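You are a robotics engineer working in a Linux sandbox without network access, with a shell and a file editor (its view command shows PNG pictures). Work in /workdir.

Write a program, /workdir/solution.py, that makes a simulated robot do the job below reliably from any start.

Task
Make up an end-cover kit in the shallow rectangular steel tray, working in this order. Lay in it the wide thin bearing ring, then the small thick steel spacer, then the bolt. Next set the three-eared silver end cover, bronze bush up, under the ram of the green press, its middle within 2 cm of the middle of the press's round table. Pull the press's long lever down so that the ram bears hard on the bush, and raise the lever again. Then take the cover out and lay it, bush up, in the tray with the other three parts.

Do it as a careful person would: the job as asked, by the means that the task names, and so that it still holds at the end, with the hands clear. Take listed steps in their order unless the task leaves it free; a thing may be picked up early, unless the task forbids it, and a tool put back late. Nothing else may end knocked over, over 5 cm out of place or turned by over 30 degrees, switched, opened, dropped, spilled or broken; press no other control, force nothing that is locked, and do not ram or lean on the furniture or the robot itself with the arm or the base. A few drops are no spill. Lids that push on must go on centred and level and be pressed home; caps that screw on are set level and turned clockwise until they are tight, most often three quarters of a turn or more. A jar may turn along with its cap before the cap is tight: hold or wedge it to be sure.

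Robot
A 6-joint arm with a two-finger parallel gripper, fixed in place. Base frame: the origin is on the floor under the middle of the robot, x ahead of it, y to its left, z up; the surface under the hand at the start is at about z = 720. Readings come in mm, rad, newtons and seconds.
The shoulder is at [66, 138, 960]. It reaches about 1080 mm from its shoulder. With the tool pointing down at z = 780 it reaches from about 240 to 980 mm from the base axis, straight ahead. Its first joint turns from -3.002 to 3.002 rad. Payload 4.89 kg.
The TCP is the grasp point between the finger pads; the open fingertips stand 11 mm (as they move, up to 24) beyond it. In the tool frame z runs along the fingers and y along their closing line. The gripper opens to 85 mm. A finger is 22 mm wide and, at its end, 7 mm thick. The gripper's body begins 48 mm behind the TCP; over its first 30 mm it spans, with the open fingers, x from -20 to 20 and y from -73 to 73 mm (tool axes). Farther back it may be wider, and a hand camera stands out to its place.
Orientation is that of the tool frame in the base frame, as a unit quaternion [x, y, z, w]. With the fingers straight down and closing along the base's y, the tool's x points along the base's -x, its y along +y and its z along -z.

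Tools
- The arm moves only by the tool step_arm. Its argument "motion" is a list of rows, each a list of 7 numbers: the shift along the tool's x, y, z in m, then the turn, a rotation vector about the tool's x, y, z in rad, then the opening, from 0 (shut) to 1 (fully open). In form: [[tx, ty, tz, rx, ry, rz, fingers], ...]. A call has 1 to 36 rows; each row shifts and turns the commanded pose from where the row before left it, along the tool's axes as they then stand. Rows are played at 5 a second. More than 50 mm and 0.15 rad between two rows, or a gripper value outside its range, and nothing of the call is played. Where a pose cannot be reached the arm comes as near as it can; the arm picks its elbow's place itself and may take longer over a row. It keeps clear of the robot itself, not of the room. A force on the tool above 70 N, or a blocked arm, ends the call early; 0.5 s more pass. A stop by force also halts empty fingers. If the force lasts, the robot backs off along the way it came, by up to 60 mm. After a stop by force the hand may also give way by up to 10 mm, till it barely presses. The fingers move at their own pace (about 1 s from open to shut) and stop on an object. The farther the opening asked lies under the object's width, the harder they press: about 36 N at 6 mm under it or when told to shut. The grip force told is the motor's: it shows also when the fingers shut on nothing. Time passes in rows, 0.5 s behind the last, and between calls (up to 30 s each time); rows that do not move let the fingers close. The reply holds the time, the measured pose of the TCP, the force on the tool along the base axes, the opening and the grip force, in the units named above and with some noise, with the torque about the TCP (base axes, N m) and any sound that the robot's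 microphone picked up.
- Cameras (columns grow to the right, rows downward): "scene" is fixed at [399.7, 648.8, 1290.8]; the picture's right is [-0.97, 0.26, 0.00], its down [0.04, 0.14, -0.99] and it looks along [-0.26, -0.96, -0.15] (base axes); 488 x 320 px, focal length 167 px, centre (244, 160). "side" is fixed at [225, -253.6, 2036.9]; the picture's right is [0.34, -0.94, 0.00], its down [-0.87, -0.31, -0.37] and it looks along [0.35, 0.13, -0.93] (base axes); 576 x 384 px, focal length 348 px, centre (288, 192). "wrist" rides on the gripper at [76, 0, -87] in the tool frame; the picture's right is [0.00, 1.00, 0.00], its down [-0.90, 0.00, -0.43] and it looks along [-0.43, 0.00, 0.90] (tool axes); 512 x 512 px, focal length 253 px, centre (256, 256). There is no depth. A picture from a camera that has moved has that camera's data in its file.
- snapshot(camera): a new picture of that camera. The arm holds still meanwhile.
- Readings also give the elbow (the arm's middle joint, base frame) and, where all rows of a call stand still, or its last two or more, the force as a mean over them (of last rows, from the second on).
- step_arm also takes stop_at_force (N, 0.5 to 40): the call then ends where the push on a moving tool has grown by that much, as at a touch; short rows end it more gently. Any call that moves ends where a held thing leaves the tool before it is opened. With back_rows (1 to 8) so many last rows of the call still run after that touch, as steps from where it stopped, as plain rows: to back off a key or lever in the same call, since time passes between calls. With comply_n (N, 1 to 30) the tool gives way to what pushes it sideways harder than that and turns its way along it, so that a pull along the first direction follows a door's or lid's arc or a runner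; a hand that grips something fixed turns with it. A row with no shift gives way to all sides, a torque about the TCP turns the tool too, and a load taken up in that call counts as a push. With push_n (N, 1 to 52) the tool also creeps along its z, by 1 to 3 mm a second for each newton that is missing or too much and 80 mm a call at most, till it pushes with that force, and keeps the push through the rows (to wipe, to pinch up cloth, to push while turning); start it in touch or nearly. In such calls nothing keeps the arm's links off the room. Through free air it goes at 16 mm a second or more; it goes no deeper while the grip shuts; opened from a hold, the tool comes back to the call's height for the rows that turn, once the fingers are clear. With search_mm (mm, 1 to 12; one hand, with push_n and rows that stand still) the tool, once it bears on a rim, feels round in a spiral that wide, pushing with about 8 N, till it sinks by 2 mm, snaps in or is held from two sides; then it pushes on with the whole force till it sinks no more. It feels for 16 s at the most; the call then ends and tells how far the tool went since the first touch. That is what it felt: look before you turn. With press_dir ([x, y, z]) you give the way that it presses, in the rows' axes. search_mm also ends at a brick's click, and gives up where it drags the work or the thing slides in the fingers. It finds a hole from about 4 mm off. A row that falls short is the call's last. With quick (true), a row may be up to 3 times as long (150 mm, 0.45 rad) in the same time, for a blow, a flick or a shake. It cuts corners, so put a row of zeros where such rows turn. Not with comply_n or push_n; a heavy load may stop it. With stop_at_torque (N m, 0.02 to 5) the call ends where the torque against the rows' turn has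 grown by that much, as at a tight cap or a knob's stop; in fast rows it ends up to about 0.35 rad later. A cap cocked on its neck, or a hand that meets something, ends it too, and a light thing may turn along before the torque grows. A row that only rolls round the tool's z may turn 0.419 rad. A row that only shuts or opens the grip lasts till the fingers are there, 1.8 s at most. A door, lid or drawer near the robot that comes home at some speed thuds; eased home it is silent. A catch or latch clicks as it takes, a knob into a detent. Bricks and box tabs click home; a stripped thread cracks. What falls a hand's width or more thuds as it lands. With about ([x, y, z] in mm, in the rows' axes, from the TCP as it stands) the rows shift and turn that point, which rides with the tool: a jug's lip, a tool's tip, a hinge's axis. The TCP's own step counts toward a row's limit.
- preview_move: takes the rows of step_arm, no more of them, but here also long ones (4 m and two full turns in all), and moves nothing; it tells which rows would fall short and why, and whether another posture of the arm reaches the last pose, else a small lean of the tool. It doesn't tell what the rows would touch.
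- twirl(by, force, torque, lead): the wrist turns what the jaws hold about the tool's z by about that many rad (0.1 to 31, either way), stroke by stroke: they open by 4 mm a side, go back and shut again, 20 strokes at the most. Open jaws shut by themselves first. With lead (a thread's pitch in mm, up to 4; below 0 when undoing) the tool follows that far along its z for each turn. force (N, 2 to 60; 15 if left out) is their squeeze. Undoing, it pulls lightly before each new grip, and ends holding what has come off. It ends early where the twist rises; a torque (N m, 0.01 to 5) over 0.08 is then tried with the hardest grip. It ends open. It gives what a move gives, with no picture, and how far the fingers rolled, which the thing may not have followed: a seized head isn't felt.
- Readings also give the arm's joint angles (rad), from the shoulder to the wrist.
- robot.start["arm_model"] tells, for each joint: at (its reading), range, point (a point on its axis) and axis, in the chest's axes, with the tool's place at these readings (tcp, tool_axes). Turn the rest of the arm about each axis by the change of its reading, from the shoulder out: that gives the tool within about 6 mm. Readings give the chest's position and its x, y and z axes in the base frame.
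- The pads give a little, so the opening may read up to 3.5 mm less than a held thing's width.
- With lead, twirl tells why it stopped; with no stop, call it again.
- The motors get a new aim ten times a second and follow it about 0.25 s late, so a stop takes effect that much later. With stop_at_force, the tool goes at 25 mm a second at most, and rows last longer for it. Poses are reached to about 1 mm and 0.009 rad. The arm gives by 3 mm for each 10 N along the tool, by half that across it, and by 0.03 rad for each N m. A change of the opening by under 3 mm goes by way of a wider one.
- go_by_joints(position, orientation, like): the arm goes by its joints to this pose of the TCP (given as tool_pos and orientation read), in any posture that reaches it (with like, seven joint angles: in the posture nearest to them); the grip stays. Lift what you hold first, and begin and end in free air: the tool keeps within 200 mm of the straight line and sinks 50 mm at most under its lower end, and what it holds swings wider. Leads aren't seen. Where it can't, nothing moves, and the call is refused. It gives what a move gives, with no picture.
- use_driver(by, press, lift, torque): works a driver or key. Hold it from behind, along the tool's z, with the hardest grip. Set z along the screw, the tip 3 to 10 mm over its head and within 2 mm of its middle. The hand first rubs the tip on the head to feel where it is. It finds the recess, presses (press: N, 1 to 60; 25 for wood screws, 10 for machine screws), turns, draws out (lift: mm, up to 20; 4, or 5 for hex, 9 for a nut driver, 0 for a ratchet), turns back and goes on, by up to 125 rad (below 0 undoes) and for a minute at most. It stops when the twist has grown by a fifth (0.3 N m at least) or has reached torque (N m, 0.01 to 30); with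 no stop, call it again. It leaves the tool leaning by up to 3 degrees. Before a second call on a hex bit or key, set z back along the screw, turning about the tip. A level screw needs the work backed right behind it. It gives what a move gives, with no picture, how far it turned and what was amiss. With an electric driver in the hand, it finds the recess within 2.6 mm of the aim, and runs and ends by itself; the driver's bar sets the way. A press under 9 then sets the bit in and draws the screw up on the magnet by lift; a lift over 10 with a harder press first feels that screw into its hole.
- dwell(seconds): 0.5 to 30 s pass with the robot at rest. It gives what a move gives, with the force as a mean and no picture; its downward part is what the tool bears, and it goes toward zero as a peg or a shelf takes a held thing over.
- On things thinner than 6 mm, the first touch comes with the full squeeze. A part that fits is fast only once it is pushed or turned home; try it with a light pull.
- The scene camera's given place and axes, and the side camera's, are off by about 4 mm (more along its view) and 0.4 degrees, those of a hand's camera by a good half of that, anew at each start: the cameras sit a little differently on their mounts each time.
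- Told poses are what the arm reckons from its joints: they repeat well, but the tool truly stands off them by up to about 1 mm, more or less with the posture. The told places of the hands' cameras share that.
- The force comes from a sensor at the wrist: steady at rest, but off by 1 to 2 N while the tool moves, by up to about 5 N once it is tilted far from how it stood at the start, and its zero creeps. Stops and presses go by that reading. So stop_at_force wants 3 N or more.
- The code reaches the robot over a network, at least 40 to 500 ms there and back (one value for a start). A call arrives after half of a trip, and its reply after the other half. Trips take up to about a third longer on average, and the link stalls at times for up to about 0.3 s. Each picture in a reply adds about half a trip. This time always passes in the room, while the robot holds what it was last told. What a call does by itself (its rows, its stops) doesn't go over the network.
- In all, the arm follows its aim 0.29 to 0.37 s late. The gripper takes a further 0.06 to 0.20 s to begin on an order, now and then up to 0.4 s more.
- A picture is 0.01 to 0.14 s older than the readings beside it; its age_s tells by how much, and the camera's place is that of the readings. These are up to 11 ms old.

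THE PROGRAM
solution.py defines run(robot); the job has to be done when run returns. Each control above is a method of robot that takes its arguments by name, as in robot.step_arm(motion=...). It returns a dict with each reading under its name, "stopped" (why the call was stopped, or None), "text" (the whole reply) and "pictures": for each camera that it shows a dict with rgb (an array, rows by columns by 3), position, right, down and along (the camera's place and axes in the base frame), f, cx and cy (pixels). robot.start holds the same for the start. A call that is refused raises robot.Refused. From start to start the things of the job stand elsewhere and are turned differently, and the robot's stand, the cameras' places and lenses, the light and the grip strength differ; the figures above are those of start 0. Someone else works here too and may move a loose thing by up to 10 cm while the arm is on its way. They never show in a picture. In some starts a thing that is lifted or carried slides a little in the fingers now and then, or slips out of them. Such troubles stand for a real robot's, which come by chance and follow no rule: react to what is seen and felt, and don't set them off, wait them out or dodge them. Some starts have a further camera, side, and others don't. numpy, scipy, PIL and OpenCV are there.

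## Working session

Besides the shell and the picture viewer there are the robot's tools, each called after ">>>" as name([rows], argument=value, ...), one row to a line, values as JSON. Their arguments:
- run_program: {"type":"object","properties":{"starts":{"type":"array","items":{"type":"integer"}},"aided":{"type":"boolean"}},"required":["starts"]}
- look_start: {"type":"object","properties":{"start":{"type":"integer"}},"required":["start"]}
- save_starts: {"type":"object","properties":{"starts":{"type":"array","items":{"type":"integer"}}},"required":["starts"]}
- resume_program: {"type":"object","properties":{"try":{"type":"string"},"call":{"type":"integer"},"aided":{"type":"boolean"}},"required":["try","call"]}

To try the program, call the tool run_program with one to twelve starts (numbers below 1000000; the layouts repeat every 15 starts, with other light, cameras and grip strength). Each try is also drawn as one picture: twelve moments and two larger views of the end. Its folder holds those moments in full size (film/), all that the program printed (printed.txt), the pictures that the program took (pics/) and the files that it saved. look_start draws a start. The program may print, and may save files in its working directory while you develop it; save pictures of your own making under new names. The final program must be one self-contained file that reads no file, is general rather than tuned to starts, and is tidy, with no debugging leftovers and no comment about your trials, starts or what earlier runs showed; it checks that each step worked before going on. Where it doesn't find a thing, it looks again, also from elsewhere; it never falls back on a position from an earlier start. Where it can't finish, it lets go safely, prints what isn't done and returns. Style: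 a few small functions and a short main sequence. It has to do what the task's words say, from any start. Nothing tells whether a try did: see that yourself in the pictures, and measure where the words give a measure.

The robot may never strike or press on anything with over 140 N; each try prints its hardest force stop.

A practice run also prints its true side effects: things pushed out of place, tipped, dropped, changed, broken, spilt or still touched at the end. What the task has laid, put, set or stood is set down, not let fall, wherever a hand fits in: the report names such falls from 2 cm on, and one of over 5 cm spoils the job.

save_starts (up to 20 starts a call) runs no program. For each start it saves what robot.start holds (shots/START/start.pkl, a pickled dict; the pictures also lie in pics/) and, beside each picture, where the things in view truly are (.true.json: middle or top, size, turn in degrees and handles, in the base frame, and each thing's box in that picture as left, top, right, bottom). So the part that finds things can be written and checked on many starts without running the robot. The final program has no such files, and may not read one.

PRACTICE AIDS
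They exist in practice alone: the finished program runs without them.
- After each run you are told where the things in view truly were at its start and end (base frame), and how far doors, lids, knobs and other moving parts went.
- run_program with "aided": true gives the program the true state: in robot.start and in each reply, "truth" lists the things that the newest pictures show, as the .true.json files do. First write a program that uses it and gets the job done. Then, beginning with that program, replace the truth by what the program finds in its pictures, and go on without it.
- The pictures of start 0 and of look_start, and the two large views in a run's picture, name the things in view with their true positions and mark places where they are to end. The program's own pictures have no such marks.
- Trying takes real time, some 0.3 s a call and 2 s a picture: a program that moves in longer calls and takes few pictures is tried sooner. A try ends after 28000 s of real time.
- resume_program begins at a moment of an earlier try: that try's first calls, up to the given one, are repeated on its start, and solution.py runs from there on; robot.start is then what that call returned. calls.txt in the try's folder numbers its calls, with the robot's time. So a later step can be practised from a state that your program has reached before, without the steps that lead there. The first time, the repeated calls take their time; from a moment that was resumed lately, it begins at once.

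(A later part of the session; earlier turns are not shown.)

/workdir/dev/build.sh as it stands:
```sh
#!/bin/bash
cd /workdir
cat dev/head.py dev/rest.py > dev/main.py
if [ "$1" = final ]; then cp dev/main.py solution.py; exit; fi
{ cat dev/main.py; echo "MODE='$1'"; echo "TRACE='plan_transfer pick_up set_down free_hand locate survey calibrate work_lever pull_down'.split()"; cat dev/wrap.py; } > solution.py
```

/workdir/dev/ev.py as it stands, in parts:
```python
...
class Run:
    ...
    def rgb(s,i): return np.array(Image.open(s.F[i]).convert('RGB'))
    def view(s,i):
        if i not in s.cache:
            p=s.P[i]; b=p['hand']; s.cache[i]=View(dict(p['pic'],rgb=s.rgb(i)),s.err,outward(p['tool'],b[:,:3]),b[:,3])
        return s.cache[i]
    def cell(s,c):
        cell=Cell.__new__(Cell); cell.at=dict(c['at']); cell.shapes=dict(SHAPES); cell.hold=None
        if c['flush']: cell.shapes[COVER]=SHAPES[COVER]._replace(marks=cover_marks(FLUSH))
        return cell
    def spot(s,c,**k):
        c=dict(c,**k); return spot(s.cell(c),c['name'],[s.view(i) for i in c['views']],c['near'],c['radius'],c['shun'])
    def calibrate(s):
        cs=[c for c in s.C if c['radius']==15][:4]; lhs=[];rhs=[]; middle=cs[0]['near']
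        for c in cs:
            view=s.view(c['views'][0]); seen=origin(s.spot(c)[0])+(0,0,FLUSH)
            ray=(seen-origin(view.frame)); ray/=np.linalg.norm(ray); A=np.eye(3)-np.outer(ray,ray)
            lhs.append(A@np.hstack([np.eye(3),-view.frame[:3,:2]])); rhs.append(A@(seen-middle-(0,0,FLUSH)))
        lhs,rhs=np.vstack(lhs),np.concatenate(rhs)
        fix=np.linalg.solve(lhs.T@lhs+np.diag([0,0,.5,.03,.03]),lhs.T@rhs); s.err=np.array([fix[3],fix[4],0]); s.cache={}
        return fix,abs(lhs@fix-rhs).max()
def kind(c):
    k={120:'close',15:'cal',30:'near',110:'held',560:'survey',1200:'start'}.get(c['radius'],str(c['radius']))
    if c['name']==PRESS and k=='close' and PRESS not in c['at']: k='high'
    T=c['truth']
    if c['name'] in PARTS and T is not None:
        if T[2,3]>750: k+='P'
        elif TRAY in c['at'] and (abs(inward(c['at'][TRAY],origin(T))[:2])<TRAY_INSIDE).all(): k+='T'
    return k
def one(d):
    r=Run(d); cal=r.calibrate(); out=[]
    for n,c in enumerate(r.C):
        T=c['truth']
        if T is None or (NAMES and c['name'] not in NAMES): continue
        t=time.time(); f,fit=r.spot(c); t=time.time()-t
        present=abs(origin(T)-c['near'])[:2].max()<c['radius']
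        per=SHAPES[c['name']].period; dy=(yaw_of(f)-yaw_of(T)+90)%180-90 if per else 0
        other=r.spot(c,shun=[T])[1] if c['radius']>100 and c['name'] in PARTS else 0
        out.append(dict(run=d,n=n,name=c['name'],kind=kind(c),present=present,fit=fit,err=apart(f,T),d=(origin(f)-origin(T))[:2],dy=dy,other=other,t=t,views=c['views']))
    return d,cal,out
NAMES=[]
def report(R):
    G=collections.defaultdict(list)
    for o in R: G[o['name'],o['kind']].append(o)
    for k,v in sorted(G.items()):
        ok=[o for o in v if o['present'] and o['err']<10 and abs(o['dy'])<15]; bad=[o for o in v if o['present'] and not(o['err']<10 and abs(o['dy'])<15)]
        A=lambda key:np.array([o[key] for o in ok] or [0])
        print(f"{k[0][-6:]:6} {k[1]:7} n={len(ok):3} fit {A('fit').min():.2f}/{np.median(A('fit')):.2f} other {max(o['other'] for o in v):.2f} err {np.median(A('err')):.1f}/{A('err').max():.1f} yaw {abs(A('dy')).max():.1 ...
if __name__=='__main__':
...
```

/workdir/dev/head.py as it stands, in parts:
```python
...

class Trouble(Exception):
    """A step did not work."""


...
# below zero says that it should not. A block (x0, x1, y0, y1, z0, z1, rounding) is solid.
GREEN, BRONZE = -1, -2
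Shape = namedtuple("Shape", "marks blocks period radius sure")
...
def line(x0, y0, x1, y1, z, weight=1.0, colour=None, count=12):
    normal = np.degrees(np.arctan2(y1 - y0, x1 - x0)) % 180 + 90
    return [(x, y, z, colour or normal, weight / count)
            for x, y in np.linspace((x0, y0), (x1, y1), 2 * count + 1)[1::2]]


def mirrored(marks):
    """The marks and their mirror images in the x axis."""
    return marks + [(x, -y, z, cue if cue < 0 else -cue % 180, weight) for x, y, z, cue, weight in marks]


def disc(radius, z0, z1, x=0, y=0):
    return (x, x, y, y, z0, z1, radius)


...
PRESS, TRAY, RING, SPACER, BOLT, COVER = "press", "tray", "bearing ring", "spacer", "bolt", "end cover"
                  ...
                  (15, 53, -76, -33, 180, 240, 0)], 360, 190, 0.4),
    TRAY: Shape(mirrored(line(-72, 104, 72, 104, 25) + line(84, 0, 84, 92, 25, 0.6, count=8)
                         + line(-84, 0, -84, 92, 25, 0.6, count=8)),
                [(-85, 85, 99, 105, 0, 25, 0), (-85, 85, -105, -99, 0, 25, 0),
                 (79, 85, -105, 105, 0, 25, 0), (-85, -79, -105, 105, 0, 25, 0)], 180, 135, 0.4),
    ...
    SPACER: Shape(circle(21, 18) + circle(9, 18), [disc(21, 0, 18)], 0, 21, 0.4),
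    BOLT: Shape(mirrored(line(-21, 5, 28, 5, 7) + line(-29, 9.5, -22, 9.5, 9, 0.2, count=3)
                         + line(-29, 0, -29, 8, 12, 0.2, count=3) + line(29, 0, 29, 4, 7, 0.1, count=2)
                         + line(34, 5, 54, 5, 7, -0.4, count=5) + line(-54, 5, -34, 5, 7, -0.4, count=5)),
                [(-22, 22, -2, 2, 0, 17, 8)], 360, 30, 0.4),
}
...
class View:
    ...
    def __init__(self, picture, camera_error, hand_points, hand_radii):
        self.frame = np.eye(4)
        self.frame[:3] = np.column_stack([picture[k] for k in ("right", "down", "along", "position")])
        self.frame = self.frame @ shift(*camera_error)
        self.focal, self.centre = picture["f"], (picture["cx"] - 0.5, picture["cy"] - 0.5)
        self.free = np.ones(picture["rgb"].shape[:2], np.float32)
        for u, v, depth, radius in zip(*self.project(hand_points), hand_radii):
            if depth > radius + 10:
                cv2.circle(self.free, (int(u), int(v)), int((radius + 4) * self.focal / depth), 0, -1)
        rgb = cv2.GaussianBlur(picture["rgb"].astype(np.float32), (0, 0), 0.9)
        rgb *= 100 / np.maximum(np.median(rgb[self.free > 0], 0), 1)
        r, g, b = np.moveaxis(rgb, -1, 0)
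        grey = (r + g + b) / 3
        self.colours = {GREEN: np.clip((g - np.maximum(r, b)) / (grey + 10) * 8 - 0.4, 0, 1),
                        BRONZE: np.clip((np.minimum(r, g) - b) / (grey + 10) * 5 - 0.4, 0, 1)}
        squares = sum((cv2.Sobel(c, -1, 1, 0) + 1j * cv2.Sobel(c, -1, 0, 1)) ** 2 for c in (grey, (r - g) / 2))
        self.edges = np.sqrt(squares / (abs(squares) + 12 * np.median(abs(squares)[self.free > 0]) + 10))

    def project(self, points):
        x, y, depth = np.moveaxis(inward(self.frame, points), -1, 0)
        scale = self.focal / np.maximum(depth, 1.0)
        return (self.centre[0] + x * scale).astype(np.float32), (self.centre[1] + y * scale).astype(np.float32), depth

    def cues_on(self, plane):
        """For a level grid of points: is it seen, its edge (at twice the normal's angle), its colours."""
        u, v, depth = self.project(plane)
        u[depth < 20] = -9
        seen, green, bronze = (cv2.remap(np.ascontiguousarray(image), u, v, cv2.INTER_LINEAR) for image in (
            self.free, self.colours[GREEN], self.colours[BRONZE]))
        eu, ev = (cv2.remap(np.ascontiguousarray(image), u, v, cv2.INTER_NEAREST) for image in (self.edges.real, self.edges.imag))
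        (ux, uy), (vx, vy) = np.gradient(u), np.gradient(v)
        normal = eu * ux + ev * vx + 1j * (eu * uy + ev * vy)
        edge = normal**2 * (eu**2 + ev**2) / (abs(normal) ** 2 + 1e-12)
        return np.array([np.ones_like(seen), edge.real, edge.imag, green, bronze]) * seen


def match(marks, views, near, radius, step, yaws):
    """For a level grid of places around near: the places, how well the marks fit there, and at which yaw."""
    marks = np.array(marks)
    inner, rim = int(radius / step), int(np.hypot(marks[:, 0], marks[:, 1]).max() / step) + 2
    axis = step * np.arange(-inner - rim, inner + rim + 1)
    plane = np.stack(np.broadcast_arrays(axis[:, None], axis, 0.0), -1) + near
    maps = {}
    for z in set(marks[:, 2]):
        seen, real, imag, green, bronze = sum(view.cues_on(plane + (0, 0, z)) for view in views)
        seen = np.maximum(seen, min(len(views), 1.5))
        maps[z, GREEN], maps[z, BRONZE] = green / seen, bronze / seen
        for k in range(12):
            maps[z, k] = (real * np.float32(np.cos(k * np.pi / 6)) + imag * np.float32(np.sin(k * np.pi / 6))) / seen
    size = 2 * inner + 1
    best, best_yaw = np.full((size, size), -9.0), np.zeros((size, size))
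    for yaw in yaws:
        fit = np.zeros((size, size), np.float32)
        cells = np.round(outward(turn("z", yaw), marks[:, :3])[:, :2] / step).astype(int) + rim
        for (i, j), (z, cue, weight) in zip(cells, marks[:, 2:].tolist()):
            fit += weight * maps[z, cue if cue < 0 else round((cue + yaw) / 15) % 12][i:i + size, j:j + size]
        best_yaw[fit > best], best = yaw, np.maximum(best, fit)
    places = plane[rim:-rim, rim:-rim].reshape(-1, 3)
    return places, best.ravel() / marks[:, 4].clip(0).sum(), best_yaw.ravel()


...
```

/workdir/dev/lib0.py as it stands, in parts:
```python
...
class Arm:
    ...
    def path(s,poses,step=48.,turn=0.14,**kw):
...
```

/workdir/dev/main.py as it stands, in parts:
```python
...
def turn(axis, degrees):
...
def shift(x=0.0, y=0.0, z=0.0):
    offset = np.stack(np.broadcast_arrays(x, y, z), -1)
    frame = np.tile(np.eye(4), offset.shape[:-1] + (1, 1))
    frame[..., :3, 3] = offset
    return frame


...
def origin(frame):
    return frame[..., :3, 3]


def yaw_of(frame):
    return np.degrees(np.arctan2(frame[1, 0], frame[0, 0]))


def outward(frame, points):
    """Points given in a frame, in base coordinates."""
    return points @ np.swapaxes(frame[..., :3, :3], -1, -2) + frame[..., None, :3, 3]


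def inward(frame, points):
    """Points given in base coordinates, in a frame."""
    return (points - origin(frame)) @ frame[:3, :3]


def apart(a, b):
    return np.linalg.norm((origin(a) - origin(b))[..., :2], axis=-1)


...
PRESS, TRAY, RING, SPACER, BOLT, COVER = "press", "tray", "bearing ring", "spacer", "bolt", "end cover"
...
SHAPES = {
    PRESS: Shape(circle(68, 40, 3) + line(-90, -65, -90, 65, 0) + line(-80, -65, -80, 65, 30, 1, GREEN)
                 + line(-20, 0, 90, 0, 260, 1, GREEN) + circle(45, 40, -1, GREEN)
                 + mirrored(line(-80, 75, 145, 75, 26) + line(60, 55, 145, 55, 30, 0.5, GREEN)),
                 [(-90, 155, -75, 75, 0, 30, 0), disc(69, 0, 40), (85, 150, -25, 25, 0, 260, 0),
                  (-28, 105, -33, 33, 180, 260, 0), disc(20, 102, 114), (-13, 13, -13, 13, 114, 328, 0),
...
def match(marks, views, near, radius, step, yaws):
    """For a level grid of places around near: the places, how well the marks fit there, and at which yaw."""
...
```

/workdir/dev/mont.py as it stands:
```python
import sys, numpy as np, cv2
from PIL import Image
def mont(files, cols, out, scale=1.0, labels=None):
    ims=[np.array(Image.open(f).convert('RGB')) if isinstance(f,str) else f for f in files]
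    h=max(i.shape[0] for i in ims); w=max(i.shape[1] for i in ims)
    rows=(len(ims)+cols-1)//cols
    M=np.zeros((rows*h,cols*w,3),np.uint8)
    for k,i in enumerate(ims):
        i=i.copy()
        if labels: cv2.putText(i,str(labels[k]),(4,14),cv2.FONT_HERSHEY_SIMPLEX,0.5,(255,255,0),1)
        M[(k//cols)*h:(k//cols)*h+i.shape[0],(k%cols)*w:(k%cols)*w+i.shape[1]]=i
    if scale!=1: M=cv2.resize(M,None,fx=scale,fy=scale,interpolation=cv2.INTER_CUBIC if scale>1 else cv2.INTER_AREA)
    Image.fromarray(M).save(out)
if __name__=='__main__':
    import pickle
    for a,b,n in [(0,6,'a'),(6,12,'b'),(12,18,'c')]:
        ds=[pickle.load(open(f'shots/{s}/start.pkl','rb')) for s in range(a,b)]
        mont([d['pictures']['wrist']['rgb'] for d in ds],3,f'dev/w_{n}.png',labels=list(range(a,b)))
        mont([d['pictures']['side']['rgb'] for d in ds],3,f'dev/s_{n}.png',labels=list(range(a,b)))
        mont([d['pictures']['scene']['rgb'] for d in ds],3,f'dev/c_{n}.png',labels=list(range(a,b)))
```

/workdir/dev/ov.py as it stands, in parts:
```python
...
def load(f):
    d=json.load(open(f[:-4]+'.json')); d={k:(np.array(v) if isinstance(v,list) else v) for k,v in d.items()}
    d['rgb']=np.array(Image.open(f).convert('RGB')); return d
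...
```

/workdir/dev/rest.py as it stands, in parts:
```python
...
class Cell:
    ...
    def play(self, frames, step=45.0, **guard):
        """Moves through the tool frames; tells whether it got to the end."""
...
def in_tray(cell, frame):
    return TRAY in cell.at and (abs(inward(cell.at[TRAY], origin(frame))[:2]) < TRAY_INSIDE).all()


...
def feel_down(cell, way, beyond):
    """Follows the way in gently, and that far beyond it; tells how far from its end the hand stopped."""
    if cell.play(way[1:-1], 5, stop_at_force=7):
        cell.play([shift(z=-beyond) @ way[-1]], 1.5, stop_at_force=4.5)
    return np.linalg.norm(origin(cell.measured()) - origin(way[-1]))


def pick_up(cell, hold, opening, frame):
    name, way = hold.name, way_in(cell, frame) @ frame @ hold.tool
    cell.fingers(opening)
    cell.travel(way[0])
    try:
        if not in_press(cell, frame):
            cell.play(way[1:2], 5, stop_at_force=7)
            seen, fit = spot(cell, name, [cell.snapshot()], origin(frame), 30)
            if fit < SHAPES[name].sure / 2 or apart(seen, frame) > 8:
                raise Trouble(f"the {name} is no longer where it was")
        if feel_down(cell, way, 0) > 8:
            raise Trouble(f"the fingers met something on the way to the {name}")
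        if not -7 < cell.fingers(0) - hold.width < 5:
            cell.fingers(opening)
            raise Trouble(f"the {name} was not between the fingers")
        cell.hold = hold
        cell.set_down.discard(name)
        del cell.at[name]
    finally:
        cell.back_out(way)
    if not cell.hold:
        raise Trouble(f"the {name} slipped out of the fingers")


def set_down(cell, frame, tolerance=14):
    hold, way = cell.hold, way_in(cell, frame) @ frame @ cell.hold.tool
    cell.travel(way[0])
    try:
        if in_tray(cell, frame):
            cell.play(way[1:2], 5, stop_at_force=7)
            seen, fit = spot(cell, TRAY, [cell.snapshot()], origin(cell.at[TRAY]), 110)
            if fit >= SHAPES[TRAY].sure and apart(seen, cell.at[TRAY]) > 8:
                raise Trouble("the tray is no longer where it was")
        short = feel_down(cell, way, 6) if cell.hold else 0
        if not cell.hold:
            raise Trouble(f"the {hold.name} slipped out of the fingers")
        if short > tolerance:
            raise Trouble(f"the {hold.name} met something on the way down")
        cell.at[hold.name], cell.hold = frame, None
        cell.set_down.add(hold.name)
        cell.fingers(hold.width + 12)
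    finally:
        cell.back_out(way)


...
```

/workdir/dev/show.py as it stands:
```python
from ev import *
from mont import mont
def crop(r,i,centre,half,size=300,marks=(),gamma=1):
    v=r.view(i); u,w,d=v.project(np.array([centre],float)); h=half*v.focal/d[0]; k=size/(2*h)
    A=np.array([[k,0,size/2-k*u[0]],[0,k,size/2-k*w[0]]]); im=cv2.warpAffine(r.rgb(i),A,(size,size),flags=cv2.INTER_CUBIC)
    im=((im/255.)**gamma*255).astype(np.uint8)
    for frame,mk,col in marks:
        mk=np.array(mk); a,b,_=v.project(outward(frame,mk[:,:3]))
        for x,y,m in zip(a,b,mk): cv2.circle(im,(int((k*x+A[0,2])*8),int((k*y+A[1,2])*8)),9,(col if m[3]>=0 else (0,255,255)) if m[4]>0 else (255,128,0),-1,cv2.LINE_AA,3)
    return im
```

View /workdir/dev/a.png

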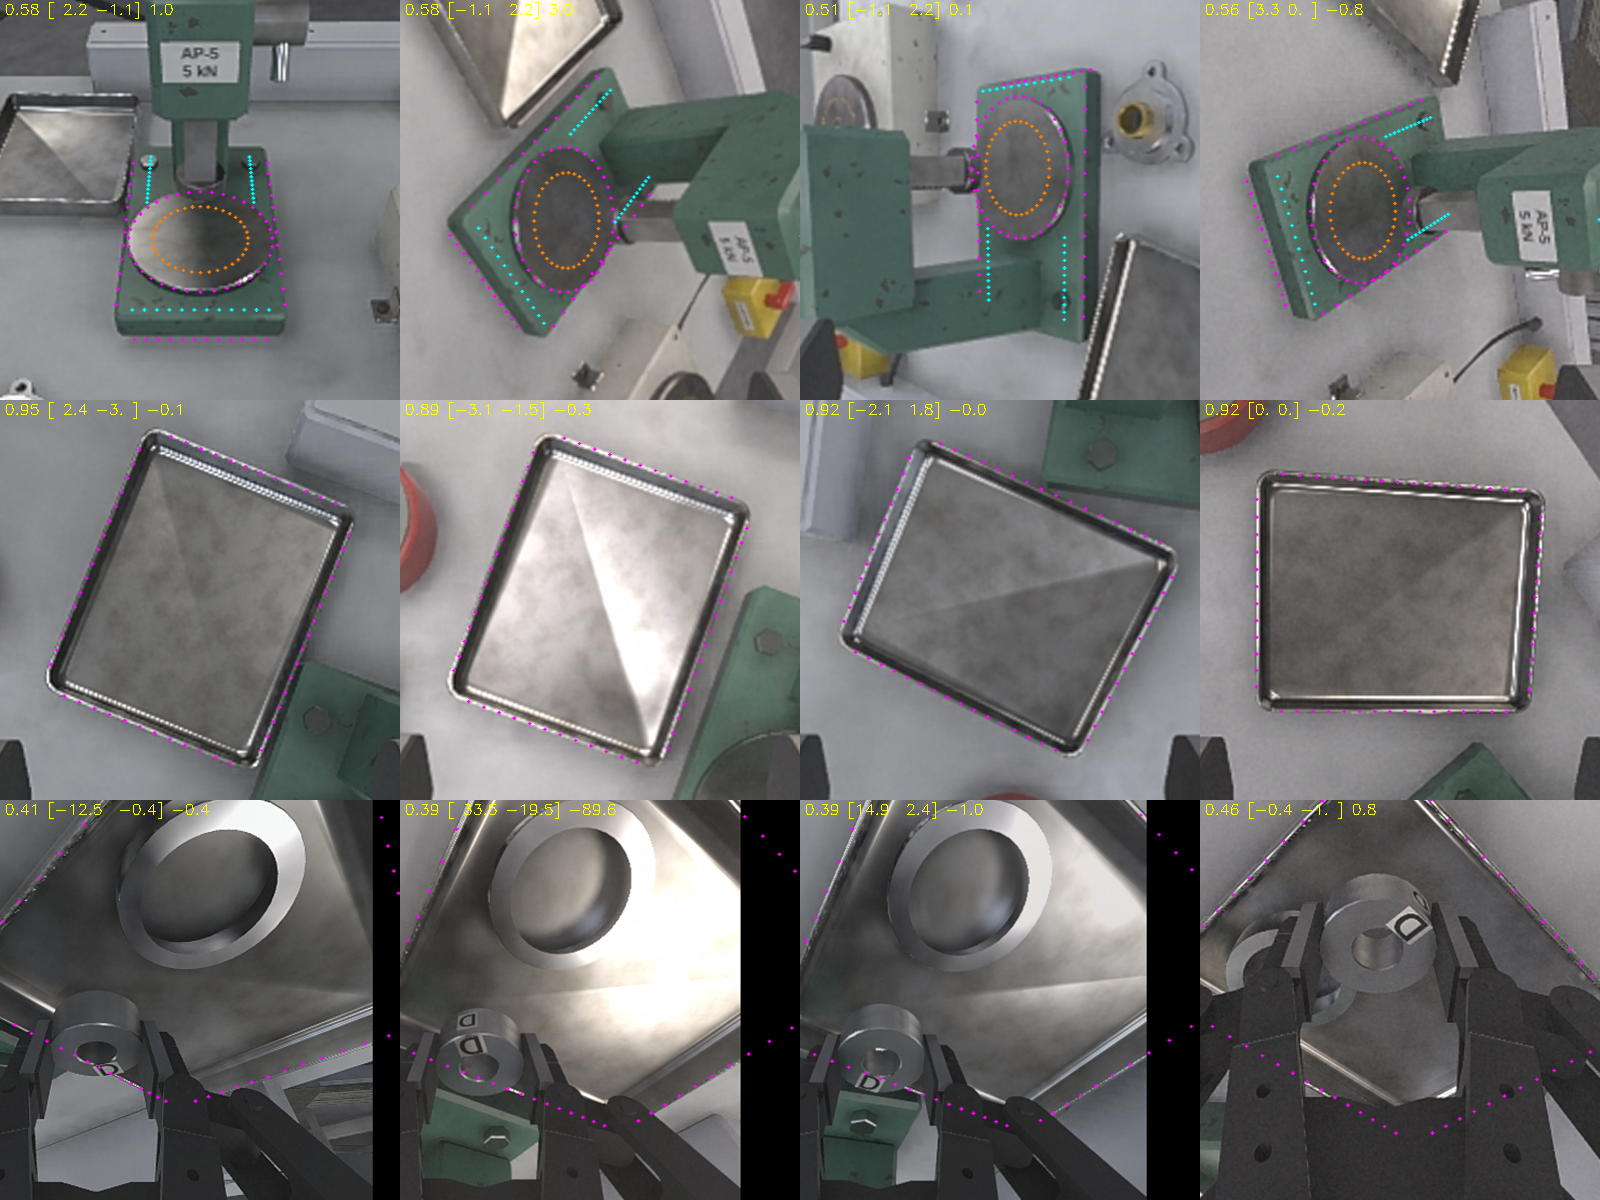

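```bash
cd /workdir; python3 - <<'E'
s=open('dev/head.py').read()
def between(a,b,new):
    global s
    i=s.index(a); j=s.index(b,i)
    s=s[:i]+new+s[j:]
s=s.replace("GREEN, BRONZE = -1, -2","GREEN, BRONZE, BUSY = -1, -2, -3")
between("        self.colours = {GREEN","    def project",'''        squares = sum((cv2.Sobel(c, -1, 1, 0) + 1j * cv2.Sobel(c, -1, 0, 1)) ** 2 for c in (grey, (r - g) / 2))
        strength = abs(squares)
        grain = 12 * np.median(strength[self.free > 0]) + 10
        edges = P['k'] * squares / (strength + grain + P['c'] * cv2.GaussianBlur(strength, (0, 0), P['s']))
        self.layers = [self.free, edges.real.copy(), edges.imag.copy(),
                       np.clip((g - np.maximum(r, b)) / (grey + 10) * 8 - 0.4, 0, 1),
                       np.clip((np.minimum(r, g) - b) / (grey + 10) * 5 - 0.4, 0, 1),
                       cv2.GaussianBlur(strength / (strength + grain + P['b']), (0, 0), 1.0)]

''')
between('        """For a level grid of points: is it seen','def match','''        """For a level grid of points: is it seen, its edge (at twice the normal's angle), its other cues."""
        u, v, depth = self.project(plane)
        u[depth < 20] = -9
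        seen, real, imag, *others = (cv2.remap(layer, u, v, cv2.INTER_LINEAR) for layer in self.layers)
        du, dv = (along_x + 1j * along_y for along_x, along_y in (np.gradient(u), np.gradient(v)))
        strength = np.hypot(real, imag)
        edge = (strength + real) * du**2 + 2 * imag * du * dv + (strength - real) * dv**2
        edge *= strength / (abs(edge) + 1e-12)
        return np.array([np.ones_like(seen), edge.real, edge.imag, *others]) * seen


''')
between("        seen, real, imag, green, bronze = sum","        for k in range(12)",'''        seen, real, imag, *others = sum(view.cues_on(plane + (0, 0, z)) for view in views)
        seen = np.maximum(seen, min(len(views), 1.5))
        maps.update({(z, cue): layer / seen for cue, layer in zip((GREEN, BRONZE, BUSY), others)})
''')
s=s.replace("class Trouble(","import os\nP=dict(k=1,c=0,s=4,b=900); P.update(eval(os.environ.get('P','{}')))\nclass Trouble(")
between("    BOLT: Shape(","                [(-22, 22",'''    BOLT: Shape(mirrored(line(-21, 4.5, 28, 4.5, 7, 0.4) + line(-29, 9, -22, 9, 9, 0.1, count=3)
                         + line(-29, 0, -29, 8, 12, 0.15, count=3) + line(-22, 5, -22, 9, 10, 0.1, count=2)
                         + line(-29, 2.5, 29, 2.5, 7, 1, BUSY) + line(-28, 7, -22, 7, 10, 0.15, BUSY, 3)
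                         + line(-15, 10, 32, 10, 7, -0.7, BUSY) + line(33, 2.5, 42, 2.5, 7, -0.35, BUSY, 4)
                         + line(-42, 2.5, -34, 2.5, 7, -0.35, BUSY, 4)),
''')
open('dev/head.py','w').write(s)
s=open('dev/rest.py').read()
between("        if in_tray(cell, frame):\n            cell.play(way[1:2]","        if not cell.hold:","        short = feel_down(cell, way, 6)\n")
open('dev/rest.py','w').write(s)
s=open('dev/ev.py').read()
s=s.replace("[:4]; lhs","[-4:]; lhs").replace("if T is None or (NAMES","if T is None or c['radius'] in (15,110) or (NAMES").replace("round(o['fit'],2)","round(float(o['fit']),2)")
s=s.replace("for k,v in sorted(G.items()):","for k,v in sorted(G.items()):\n        if SHORT and k[1] in('survey','start'): continue").replace("NAMES=[]\n","NAMES=[]\nimport os; SHORT=os.environ.get('SHORT')\n").replace("c['radius'] in (15,110) or","c['radius'] in (15,110) or (SHORT and c['radius']>200) or")
open('dev/ev.py','w').write(s)
E
dev/build.sh truth; export OMP_NUM_THREADS=1 OPENBLAS_NUM_THREADS=1
for p in "dict(c=0)" "dict(c=1.5,s=4,k=1.5)"; do echo $p; SHORT=1 P=$p python3 dev/ev.py '007_*' BOLT RING SPACER COVER TRAY PRESS; done
```

```text
dict(c=0)
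g ring close   n= 17 fit 0.58/0.69 other 0.20 err 0.7/1.6 yaw 0.0 t 0.1   
g ring closeT  n= 16 fit 0.60/0.77 other 0.28 err 0.6/1.7 yaw 0.0 t 0.1   
g ring near    n=  8 fit 0.37/0.65 other 0.00 err 1.1/4.5 yaw 0.0 t 0.0   
bolt   close   n= 17 fit 0.49/0.55 other 0.36 err 1.1/2.1 yaw 2.9 t 0.3   
bolt   closeT  n= 16 fit 0.60/0.64 other 0.58 err 1.1/2.0 yaw 5.1 t 0.3   
bolt   near    n=  9 fit 0.46/0.49 other 0.00 err 3.4/6.5 yaw 4.7 t 0.1   
 cover close   n= 22 fit 0.59/0.82 other 0.30 err 0.9/1.6 yaw 0.0 t 0.1   
 cover closeP  n= 17 fit 0.41/0.56 other 0.38 err 1.7/3.4 yaw 0.0 t 0.0   
 cover closeT  n=  8 fit 0.67/0.71 other 0.19 err 1.1/2.0 yaw 0.0 t 0.1   
 cover near    n= 13 fit 0.54/0.62 other 0.00 err 1.6/2.5 yaw 0.0 t 0.0   
press  close   n=  9 fit 0.50/0.56 other 0.00 err 2.5/3.9 yaw 3.7 t 0.4   
press  high    n=  8 fit 0.45/0.50 other 0.00 err 2.5/4.1 yaw 3.2 t 0.2   
spacer close   n= 16 fit 0.68/0.86 other 0.42 err 0.7/1.6 yaw 0.0 t 0.0   
spacer closeT  n= 16 fit 0.58/0.70 other 0.31 err 0.7/1.8 yaw 0.0 t 0.0   
spacer near    n=  8 fit 0.63/0.71 other 0.00 err 1.2/2.8 yaw 0.0 t 0.0   
tray   close   n=103 fit 0.68/0.87 other 0.00 err 1.7/4.9 yaw 2.1 t 0.1   
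dict(c=1.5,s=4,k=1.5)
g ring close   n= 17 fit 0.51/0.73 other 0.16 err 0.7/1.4 yaw 0.0 t 0.1   
g ring closeT  n= 16 fit 0.52/0.74 other 0.21 err 0.7/1.5 yaw 0.0 t 0.1   
g ring near    n=  8 fit 0.32/0.61 other 0.00 err 0.9/4.5 yaw 0.0 t 0.0   
bolt   close   n= 17 fit 0.41/0.45 other 0.34 err 1.5/2.9 yaw 5.4 t 0.3   
bolt   closeT  n= 16 fit 0.51/0.54 other 0.50 err 1.5/2.9 yaw 5.1 t 0.3   
bolt   near    n=  9 fit 0.40/0.42 other 0.00 err 4.3/7.5 yaw 4.9 t 0.1   
 cover close   n= 22 fit 0.52/0.73 other 0.22 err 0.7/1.2 yaw 0.0 t 0.1   
 cover closeP  n= 17 fit 0.37/0.51 other 0.26 err 1.1/3.4 yaw 0.0 t 0.0   
 cover closeT  n=  8 fit 0.56/0.63 other 0.13 err 1.0/1.5 yaw 0.0 t 0.1   
 cover near    n= 13 fit 0.47/0.55 other 0.00 err 1.5/3.4 yaw 0.0 t 0.0   
press  close   n=  9 fit 0.46/0.50 other 0.00 err 2.2/4.9 yaw 0.5 t 0.4   
press  high    n=  8 fit 0.43/0.48 other 0.00 err 2.9/4.1 yaw 1.9 t 0.2   
spacer close   n= 16 fit 0.62/0.85 other 0.31 err 0.5/1.1 yaw 0.0 t 0.0   
spacer closeT  n= 16 fit 0.50/0.66 other 0.22 err 0.7/1.5 yaw 0.0 t 0.0   
spacer near    n=  8 fit 0.57/0.64 other 0.00 err 1.2/3.5 yaw 0.0 t 0.0   
tray   close   n= 86 fit 0.55/0.69 other 0.00 err 2.2/9.8 yaw 1.7 t 0.1 BAD [('007_start3', 10, 0.64, 12), ('007_start3', 17, 0.61, 11), ('007_start3', 21, 0.6, 11)] 17
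```

```bash
cd /workdir; cat > dev/exp2.py <<'E'
from ev import *
import ev
def rect(x,y,z,w,col=None,inset=12):
    return mirrored(line(-(x-inset),y,x-inset,y,z,w,col)+line(x,0,x,y-inset,z,.6*w,col,8)+line(-x,0,-x,y-inset,z,.6*w,col,8))
def bolt(e=.4,h=1,busy=1,side=.7,end=.35,y=2.5,ys=10,ew=4.5):
    return mirrored(line(-21, ew, 28, ew, 7, e) + line(-29, 9, -22, 9, 9, 0.1*h, count=3)
                         + line(-29, 0, -29, 8, 12, 0.15*h, count=3) + line(-22, 5, -22, 9, 10, 0.1*h, count=2)
                         + line(-29, y, 29, y, 7, busy, BUSY) + line(-28, 7, -22, 7, 10, 0.15*h, BUSY, 3)
                         + line(-15, ys, 32, ys, 7, -side, BUSY) + line(33, 2.5, 42, 2.5, 7, -end, BUSY, 4)
                         + line(-42, 2.5, -34, 2.5, 7, -end, BUSY, 4))
def job(a):
    name,label,marks,p=a; M.P.update(p); ev.NAMES[:]=[name]; SHAPES[name]=SHAPES[name]._replace(marks=marks)
    import io,contextlib; o=io.StringIO()
    with contextlib.redirect_stdout(o): report([x for d in sorted(glob.glob('runs/007_*')) for x in one(d)[2]])
    return '\n'.join(label+' '+l[7:150] for l in o.getvalue().strip().split('\n'))
def go(jobs):
    from multiprocessing import Pool
    cv2.setNumThreads(1)
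    for t in Pool(2).imap(job,jobs): print(t)
E
export OMP_NUM_THREADS=1 OPENBLAS_NUM_THREADS=1; SHORT=1 python3 - <<'E'
import sys; sys.path.insert(0,'dev')
from exp2 import *
p=dict(c=1.0,s=4,k=1.35)
go([(TRAY,'e85',rect(85,105,24,1),p),
(TRAY,'e85+b',rect(85,105,24,1)+rect(81,101,22,1,BUSY)+rect(92,112,24,-.7,BUSY),p),
(TRAY,'e85+b+in',rect(85,105,24,1)+rect(81,101,22,1,BUSY)+rect(92,112,24,-.7,BUSY)+rect(70,90,3,-.4,BUSY),p),
(TRAY,'e85+b-e',rect(85,105,24,1)+rect(82,102,24,1,BUSY)+rect(90,110,24,-.7),p),
(TRAY,'e85+b89',rect(85,105,24,1)+rect(83,103,24,1,BUSY)+rect(90,110,24,-.7,BUSY),p),
(TRAY,'e85+e78',rect(85,105,24,1)+rect(78,98,3,.5)+rect(82,102,24,1,BUSY)+rect(90,110,24,-.7,BUSY),p),
(BOLT,'base',bolt(),p),(BOLT,'e.2 ys8.5',bolt(e=.2,ys=8.5,side=.9),p),(BOLT,'e0 y1.5 s1',bolt(e=.01,ys=8.5,side=1,y=1.5,end=.5),p),(BOLT,'same b2500',bolt(e=.2,ys=8.5,side=1,y=2,end=.5),dict(p,b=2500)),
])
E
```

```text
e85 close   n= 77 fit 0.56/0.65 other 0.00 err 2.4/9.4 yaw 1.3 t 0.2 BAD [('007_start3', 10, 0.62, 12), ('007_start3', 17, 0.61, 12), ('007_start3'
e85+b close   n=103 fit 0.51/0.62 other 0.00 err 2.8/4.9 yaw 1.4 t 0.4
e85+b+in close   n=103 fit 0.44/0.55 other 0.00 err 2.8/4.9 yaw 1.6 t 0.5
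e85+b-e close   n=103 fit 0.54/0.67 other 0.00 err 2.2/4.3 yaw 1.3 t 0.4
e85+b89 close   n=103 fit 0.50/0.62 other 0.00 err 1.7/4.3 yaw 1.6 t 0.5
e85+e78 close   n=103 fit 0.51/0.61 other 0.00 err 2.3/4.3 yaw 1.7 t 0.8
base close   n= 17 fit 0.42/0.46 other 0.34 err 1.5/2.9 yaw 5.4 t 0.8   
base closeT  n= 16 fit 0.53/0.56 other 0.51 err 1.3/2.9 yaw 6.1 t 0.4   
base near    n=  9 fit 0.40/0.43 other 0.00 err 4.3/7.5 yaw 4.9 t 0.1
e.2 ys8.5 close   n= 17 fit 0.40/0.45 other 0.34 err 1.5/6.0 yaw 3.9 t 0.3   
e.2 ys8.5 closeT  n= 16 fit 0.48/0.54 other 0.52 err 1.0/1.8 yaw 5.5 t 0.3   
e.2 ys8.5 near    n=  9 fit 0.37/0.40 other 0.00 err 4.3/8.9 yaw 4.9 t 0.1
e0 y1.5 s1 close   n= 16 fit 0.36/0.46 other 0.42 err 1.5/6.0 yaw 4.9 t 0.3 BAD [('007_start3', 33, 0.42, 192)] 1
e0 y1.5 s1 closeT  n= 15 fit 0.40/0.53 other 0.58 err 1.1/3.1 yaw 5.5 t 0.3 BAD [('007_start4', 51, 0.41, 19)] 1
e0 y1.5 s1 near    n=  9 fit 0.27/0.40 other 0.00 err 4.3/8.9 yaw 4.8 t 0.1
same b2500 close   n= 17 fit 0.35/0.44 other 0.33 err 1.1/2.2 yaw 3.9 t 0.3   
same b2500 closeT  n= 16 fit 0.46/0.54 other 0.48 err 1.0/1.8 yaw 5.5 t 0.3   
same b2500 near    n=  9 fit 0.29/0.38 other 0.00 err 3.9/7.0 yaw 3.7 t 0.1
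```

```bash
cd /workdir; python3 - <<'E'
import sys; sys.path.insert(0,'dev')
from show import *
M.P.update(c=1.0,s=4,k=1.35)
ims=[]
for d,j in (('007_start3',2),('007_start4',-1),('007_start9',-1)):
    r=Run('runs/'+d); r.calibrate()
    c=[c for c in r.C if c['name']==TRAY and kind(c)=='close'][j]; T=c['truth']; v=r.view(c['views'][0])
    print(inward(T,origin(v.frame)))
    ax=np.arange(-125,125,.625); pl=outward(T,np.stack(np.broadcast_arrays(ax[:,None],ax,24.),-1))
    u,w,_=v.project(pl); rgb=cv2.remap(r.rgb(c['views'][0]),u,w,cv2.INTER_CUBIC); cu=v.cues_on(pl)
    g=lambda a:np.repeat((np.clip(a,0,1)*255).astype(np.uint8)[...,None],3,-1).copy()
    row=[rgb,g(np.hypot(cu[1],cu[2])),g(cu[5])]
    for im in row:
        q=lambda x,y:(int((y+125)/.625),int((x+125)/.625))
        for sx in(-1,1):
            for sy in(-1,1): cv2.line(im,q(85*sx,105*sy),q(85*sx,60*sy),(255,0,255)); cv2.line(im,q(85*sx,105*sy),q(50*sx,105*sy),(255,0,255))
    ims+=row
mont(ims,3,'dev/a.png',1)
E
```

```text
[-12.1 -52.9 385. ]
[ 16.4 -49.9 385.1]
[-49.3 -16.1 384.5]
```

View /workdir/dev/a.png

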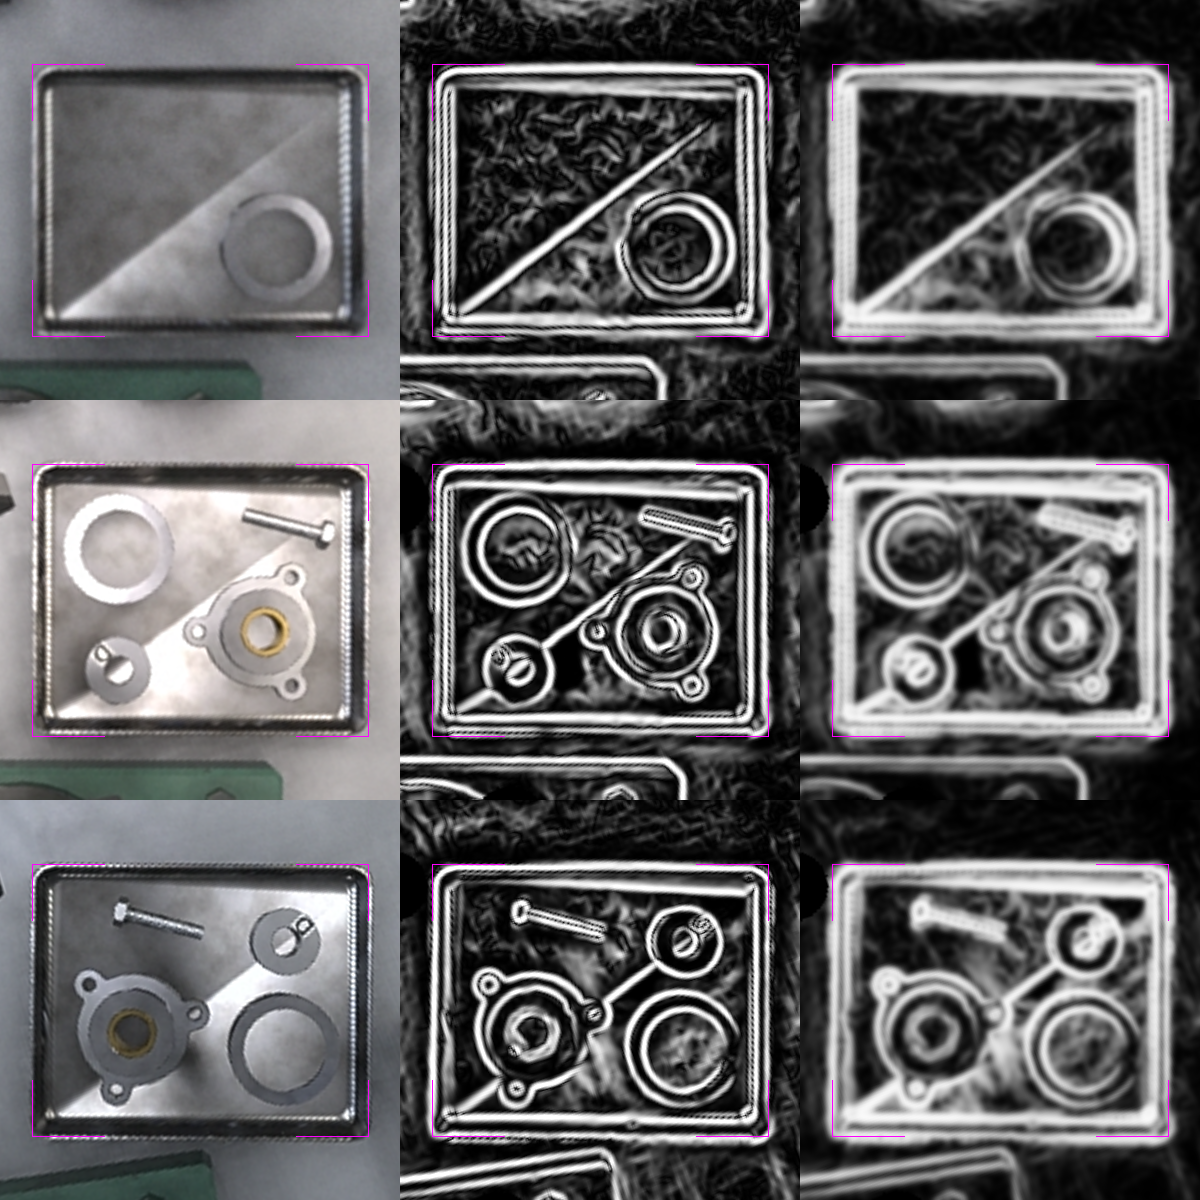

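```bash
cd /workdir; cat > dev/train.py <<'E'
from ev import *
from scipy.optimize import minimize
from multiprocessing import Pool
M.P.update(c=1.0,s=4,k=1.35,b=1500)
G={'shank':line(-21,4.5,28,4.5,7),'hside':line(-29,9,-22,9,9,count=3),'htop':line(-29,0,-29,8,12,count=3),'hunder':line(-22,5,-22,9,10,count=2),
'tip':line(29,0,29,4,7,count=2),'core':line(-29,2.5,29,2.5,7,1,BUSY),'bhead':line(-28,7,-22,7,10,1,BUSY,3),'bside':line(-15,10,32,10,7,1,BUSY),
'btip':line(33,2.5,42,2.5,7,1,BUSY,4),'bback':line(-42,2.5,-34,2.5,7,1,BUSY,4),'etip':line(33,3,45,3,7,count=4),'eback':line(-45,3,-33,3,7,count=4),
'eside':line(-15,9,32,9,7),'emid':line(-21,1,28,1,7),'btipend':line(22,2.5,28,2.5,7,1,BUSY,3)}
def marks(w): return mirrored([(*m[:4],m[4]*x) for g,x in zip(G.values(),w) if abs(x)>1e-3 for m in g])
def feats(views,f,step): return [match(mirrored(g),views,origin(f),0.01,step,[yaw_of(f)])[1][0] for g in G.values()]
def mine(a):
    d,w,seed=a; r=Run(d); r.calibrate(); SHAPES[BOLT]=SHAPES[BOLT]._replace(marks=marks(w)); X=[];Y=[]; rng=np.random.default_rng(seed)
    for c in r.C:
        if c['radius'] in (15,110,1200) or PRESS not in c['at'] or c['held']: continue
        views=[r.view(i) for i in c['views']]; t=r.P[c['views'][-1]]['truth'].get(BOLT)
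        T=shift(*t['centre'][:2],720)@turn('z',t['yaw'])
        if c['name']==BOLT and c['truth'] is not None and apart(T,shift(*c['near']))<max(c['radius'],20):
            T[2,3]=c['near'][2]
            p,fit,y=match(marks(w),views,origin(T),1.1,1.0,yaw_of(T)+np.array([-2,0,2])); k=fit.argmax(); f=shift(*p[k])@turn('z',y[k])
            X.append(feats(views,f,1.)); Y.append(1)
            for o in (shift(7),shift(-7),shift(0,4.5),turn('z',180),turn('z',12)): X.append(feats(views,f@o,1.)); Y.append(0)
        if c['radius']==120 and (c['name']==BOLT or rng.random()<.45) or (c['name']==BOLT and c['radius']==560):
            shun=[T]
            for _ in range(2):
                f,fit=r.spot(c,name=BOLT,shun=shun,near=c['near']*(1,1,0)+(0,0,720)); shun=shun+[f]
                X.append(feats(views,f,1.)); Y.append(-1)
    return X,Y
if __name__=='__main__':
    cv2.setNumThreads(1); w=np.array([.4,.1,.15,.1,.05,1,.15,-.7,-.35,-.35,0,0,0,0,0]); X=[];Y=[]; ds=sorted(glob.glob('runs/007_*'))
    for it in range(3):
        x=[];y=[]
        for a,b in Pool(2).map(mine,[(d,w,it) for d in ds]): x+=a; y+=b
        x=np.array(x); y=np.array(y); s=x@w/w.clip(0).sum(); print(it,'pos',np.percentile(s[y==1],[0,10,50]).round(2).tolist(),'neg',np.percentile(s[y==-1],[50,90,99,100]).round(2).tolist())
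        X+=list(x);Y+=list(y); A=np.array(X); B=np.array(Y); sg=np.where(B==1,1,-1); wt=np.where(B==1,1/(B==1).sum(),np.where(B==0,.3/(B==0).sum(),3/(B==-1).sum()))
        f=lambda v:(wt*np.maximum(0,1-sg*(A@v[:-1]+v[-1]))**2).sum()+.004*(v[:-1]**2).sum()
        v=minimize(f,np.zeros(len(w)+1)).x; w=v[:-1]/abs(v[:-1]).max(); w[abs(w)<.08]=0
        print({k:round(float(a),2) for k,a in zip(G,w)})
E
export OMP_NUM_THREADS=1 OPENBLAS_NUM_THREADS=1; cd /workdir; PYTHONPATH=dev python3 dev/train.py;  SHORT=1 python3 - <<'E'
import sys; sys.path.insert(0,'dev')
from exp2 import *
p=dict(c=1.0,s=4,k=1.35,b=1500)
go([(TRAY,'e83 b83 n88',rect(83,103,24,1)+rect(83,103,24,1,BUSY)+rect(88,108,24,-.7,BUSY),p),
(TRAY,'e83.5 b82 n89',rect(83.5,103.5,24,1)+rect(82,102,24,1,BUSY)+rect(89,109,24,-.7,BUSY),p),
(TRAY,'e82.5 b82 n87',rect(82.5,102.5,24,1)+rect(82,102,24,1,BUSY)+rect(87,107,24,-.7,BUSY),p),
(TRAY,'e83 b83 n88 z20',rect(84,104,20,1)+rect(84,104,20,1,BUSY)+rect(89,109,20,-.7,BUSY),p),
])
E
```

```text
e83 b83 n88 close   n=103 fit 0.55/0.70 other 0.00 err 1.5/4.1 yaw 1.5 t 0.3
e83.5 b82 n89 close   n=103 fit 0.57/0.69 other 0.00 err 1.5/3.8 yaw 1.1 t 0.3
e82.5 b82 n87 close   n=103 fit 0.47/0.67 other 0.00 err 1.5/8.1 yaw 1.7 t 0.4
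e83 b83 n88 z20 close   n=103 fit 0.56/0.70 other 0.00 err 1.7/3.8 yaw 0.8 t 0.3Traceback (most recent call last):
  File "/workdir/dev/train.py", line 1, in <module>
    from ev import *
  File "/workdir/dev/ev.py", line 2, in <module>
    import numpy as np, cv2
ModuleNotFoundError: No module named 'cv2'
```

```bash
cd /workdir; export OMP_NUM_THREADS=1 OPENBLAS_NUM_THREADS=1; time python3 dev/train.py
```

```text
0 pos [0.27, 0.33, 0.44] neg [0.29, 0.35, 0.42, 0.45]
{'shank': 0.5, 'hside': 0.52, 'htop': 0.16, 'hunder': 0.34, 'tip': 0.11, 'core': 0.39, 'bhead': 0.1, 'bside': -0.81, 'btip': -1.0, 'bback': -0.3, 'etip': -0.72, 'eback': -0.81, 'eside': 0.86, 'emid': 0.12, 'btipend': 0.93}
1 pos [0.29, 0.32, 0.4] neg [0.24, 0.28, 0.33, 0.37]
{'shank': 0.45, 'hside': 0.46, 'htop': 0.3, 'hunder': 0.43, 'tip': 0.0, 'core': 0.8, 'bhead': 0.11, 'bside': -1.0, 'btip': -0.95, 'bback': -0.55, 'etip': -0.7, 'eback': -0.59, 'eside': 1.0, 'emid': 0.3, 'btipend': 0.61}
2 pos [0.28, 0.31, 0.4] neg [0.2, 0.25, 0.29, 0.35]
{'shank': 0.43, 'hside': 0.46, 'htop': 0.28, 'hunder': 0.43, 'tip': 0.0, 'core': 0.8, 'bhead': 0.1, 'bside': -0.98, 'btip': -0.86, 'bback': -0.58, 'etip': -0.65, 'eback': -0.65, 'eside': 1.0, 'emid': 0.33, 'btipend': 0.64}
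real	4m0.721s
user	6m23.726s
sys	0m16.767s
```

```bash
cd /workdir; python3 - <<'E'
s=open('dev/head.py').read()
def between(a,b,new):
    global s
    i=s.index(a); j=s.index(b,i)
    s=s[:i]+new+s[j:]
between("    BOLT: Shape(","                [(-22, 22",'''    BOLT: Shape(mirrored(line(-21, 4.5, 28, 4.5, 7, 0.45) + line(-21, 1, 28, 1, 7, 0.3) + line(-15, 9, 32, 9, 7, 1)
                         + line(-29, 9, -22, 9, 9, 0.45, count=3) + line(-29, 0, -29, 8, 12, 0.3, count=3)
                         + line(-22, 5, -22, 9, 10, 0.45, count=2) + line(-29, 2.5, 29, 2.5, 7, 0.8, BUSY)
                         + line(22, 2.5, 28, 2.5, 7, 0.65, BUSY, 3) + line(-15, 10, 32, 10, 7, -1, BUSY)
                         + line(33, 2.5, 42, 2.5, 7, -0.85, BUSY, 4) + line(-42, 2.5, -34, 2.5, 7, -0.6, BUSY, 4)
                         + line(33, 3, 45, 3, 7, -0.65, count=4) + line(-45, 3, -33, 3, 7, -0.65, count=4)),
''')
between("    TRAY: Shape(","                [(-85, 85, 99","    TRAY: Shape(rectangle(84, 104, 22) + rectangle(83, 103, 22, 1, BUSY) + rectangle(89, 109, 22, -0.7, BUSY),\n")
s=s.replace('''def disc(''','''def rectangle(x, y, z, weight=1.0, colour=None):
    return mirrored(line(12 - x, y, x - 12, y, z, weight, colour)
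                    + line(x, 0, x, y - 12, z, 0.6 * weight, colour, 8) + line(-x, 0, -x, y - 12, z, 0.6 * weight, colour, 8))


def disc(''')
s=s.replace("dict(k=1,c=0,s=4,b=900)","dict(k=1.35,c=1,s=4,b=1500)")
open('dev/head.py','w').write(s)
E
dev/build.sh truth; export OMP_NUM_THREADS=1 OPENBLAS_NUM_THREADS=1; python3 dev/ev.py '007_*' BOLT; python3 - <<'E'
import sys; sys.path.insert(0,'dev')
from show import *
R=pickle.load(open('/tmp/ev.pkl','rb')); ims=[];lab=[]; runs={}
def get(o):
    if o['run'] not in runs: runs[o['run']]=Run(o['run']); runs[o['run']].calibrate()
    return runs[o['run']],runs[o['run']].C[o['n']]
for o in sorted(R,key=lambda o:o['fit'])[:6]:
    r,c=get(o); f,fit=r.spot(c); i=max(c['views'],key=lambda i:-np.linalg.norm(origin(r.view(i).frame)-origin(f)))
    ims.append(crop(r,i,origin(f),60,250,[(f,SHAPES[BOLT].marks[:12],(255,0,255))])); lab.append(f"+{o['kind']} {fit:.2f}")
for o in sorted(R,key=lambda o:-o['other'])[:6]:
    r,c=get(o); f,fit=r.spot(c,shun=[c['truth']]); i=max(c['views'],key=lambda i:-np.linalg.norm(origin(r.view(i).frame)-origin(f)))
    ims.append(crop(r,i,origin(f),60,250,[(f,SHAPES[BOLT].marks[:12],(255,0,255))])); lab.append(f"-{o['kind']} {fit:.2f}")
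mont(ims,6,'dev/a.png',1,lab)
E
```

```text
bolt   close   n= 17 fit 0.38/0.43 other 0.23 err 1.8/3.6 yaw 5.4 t 0.8   
bolt   closeT  n= 16 fit 0.39/0.43 other 0.39 err 1.6/2.5 yaw 5.1 t 0.9   
bolt   near    n=  9 fit 0.35/0.39 other 0.00 err 3.9/6.1 yaw 5.9 t 0.4   
bolt   survey  n=  8 fit 0.29/0.31 other 0.21 err 2.7/3.1 yaw 3.7 t 4.2   
```

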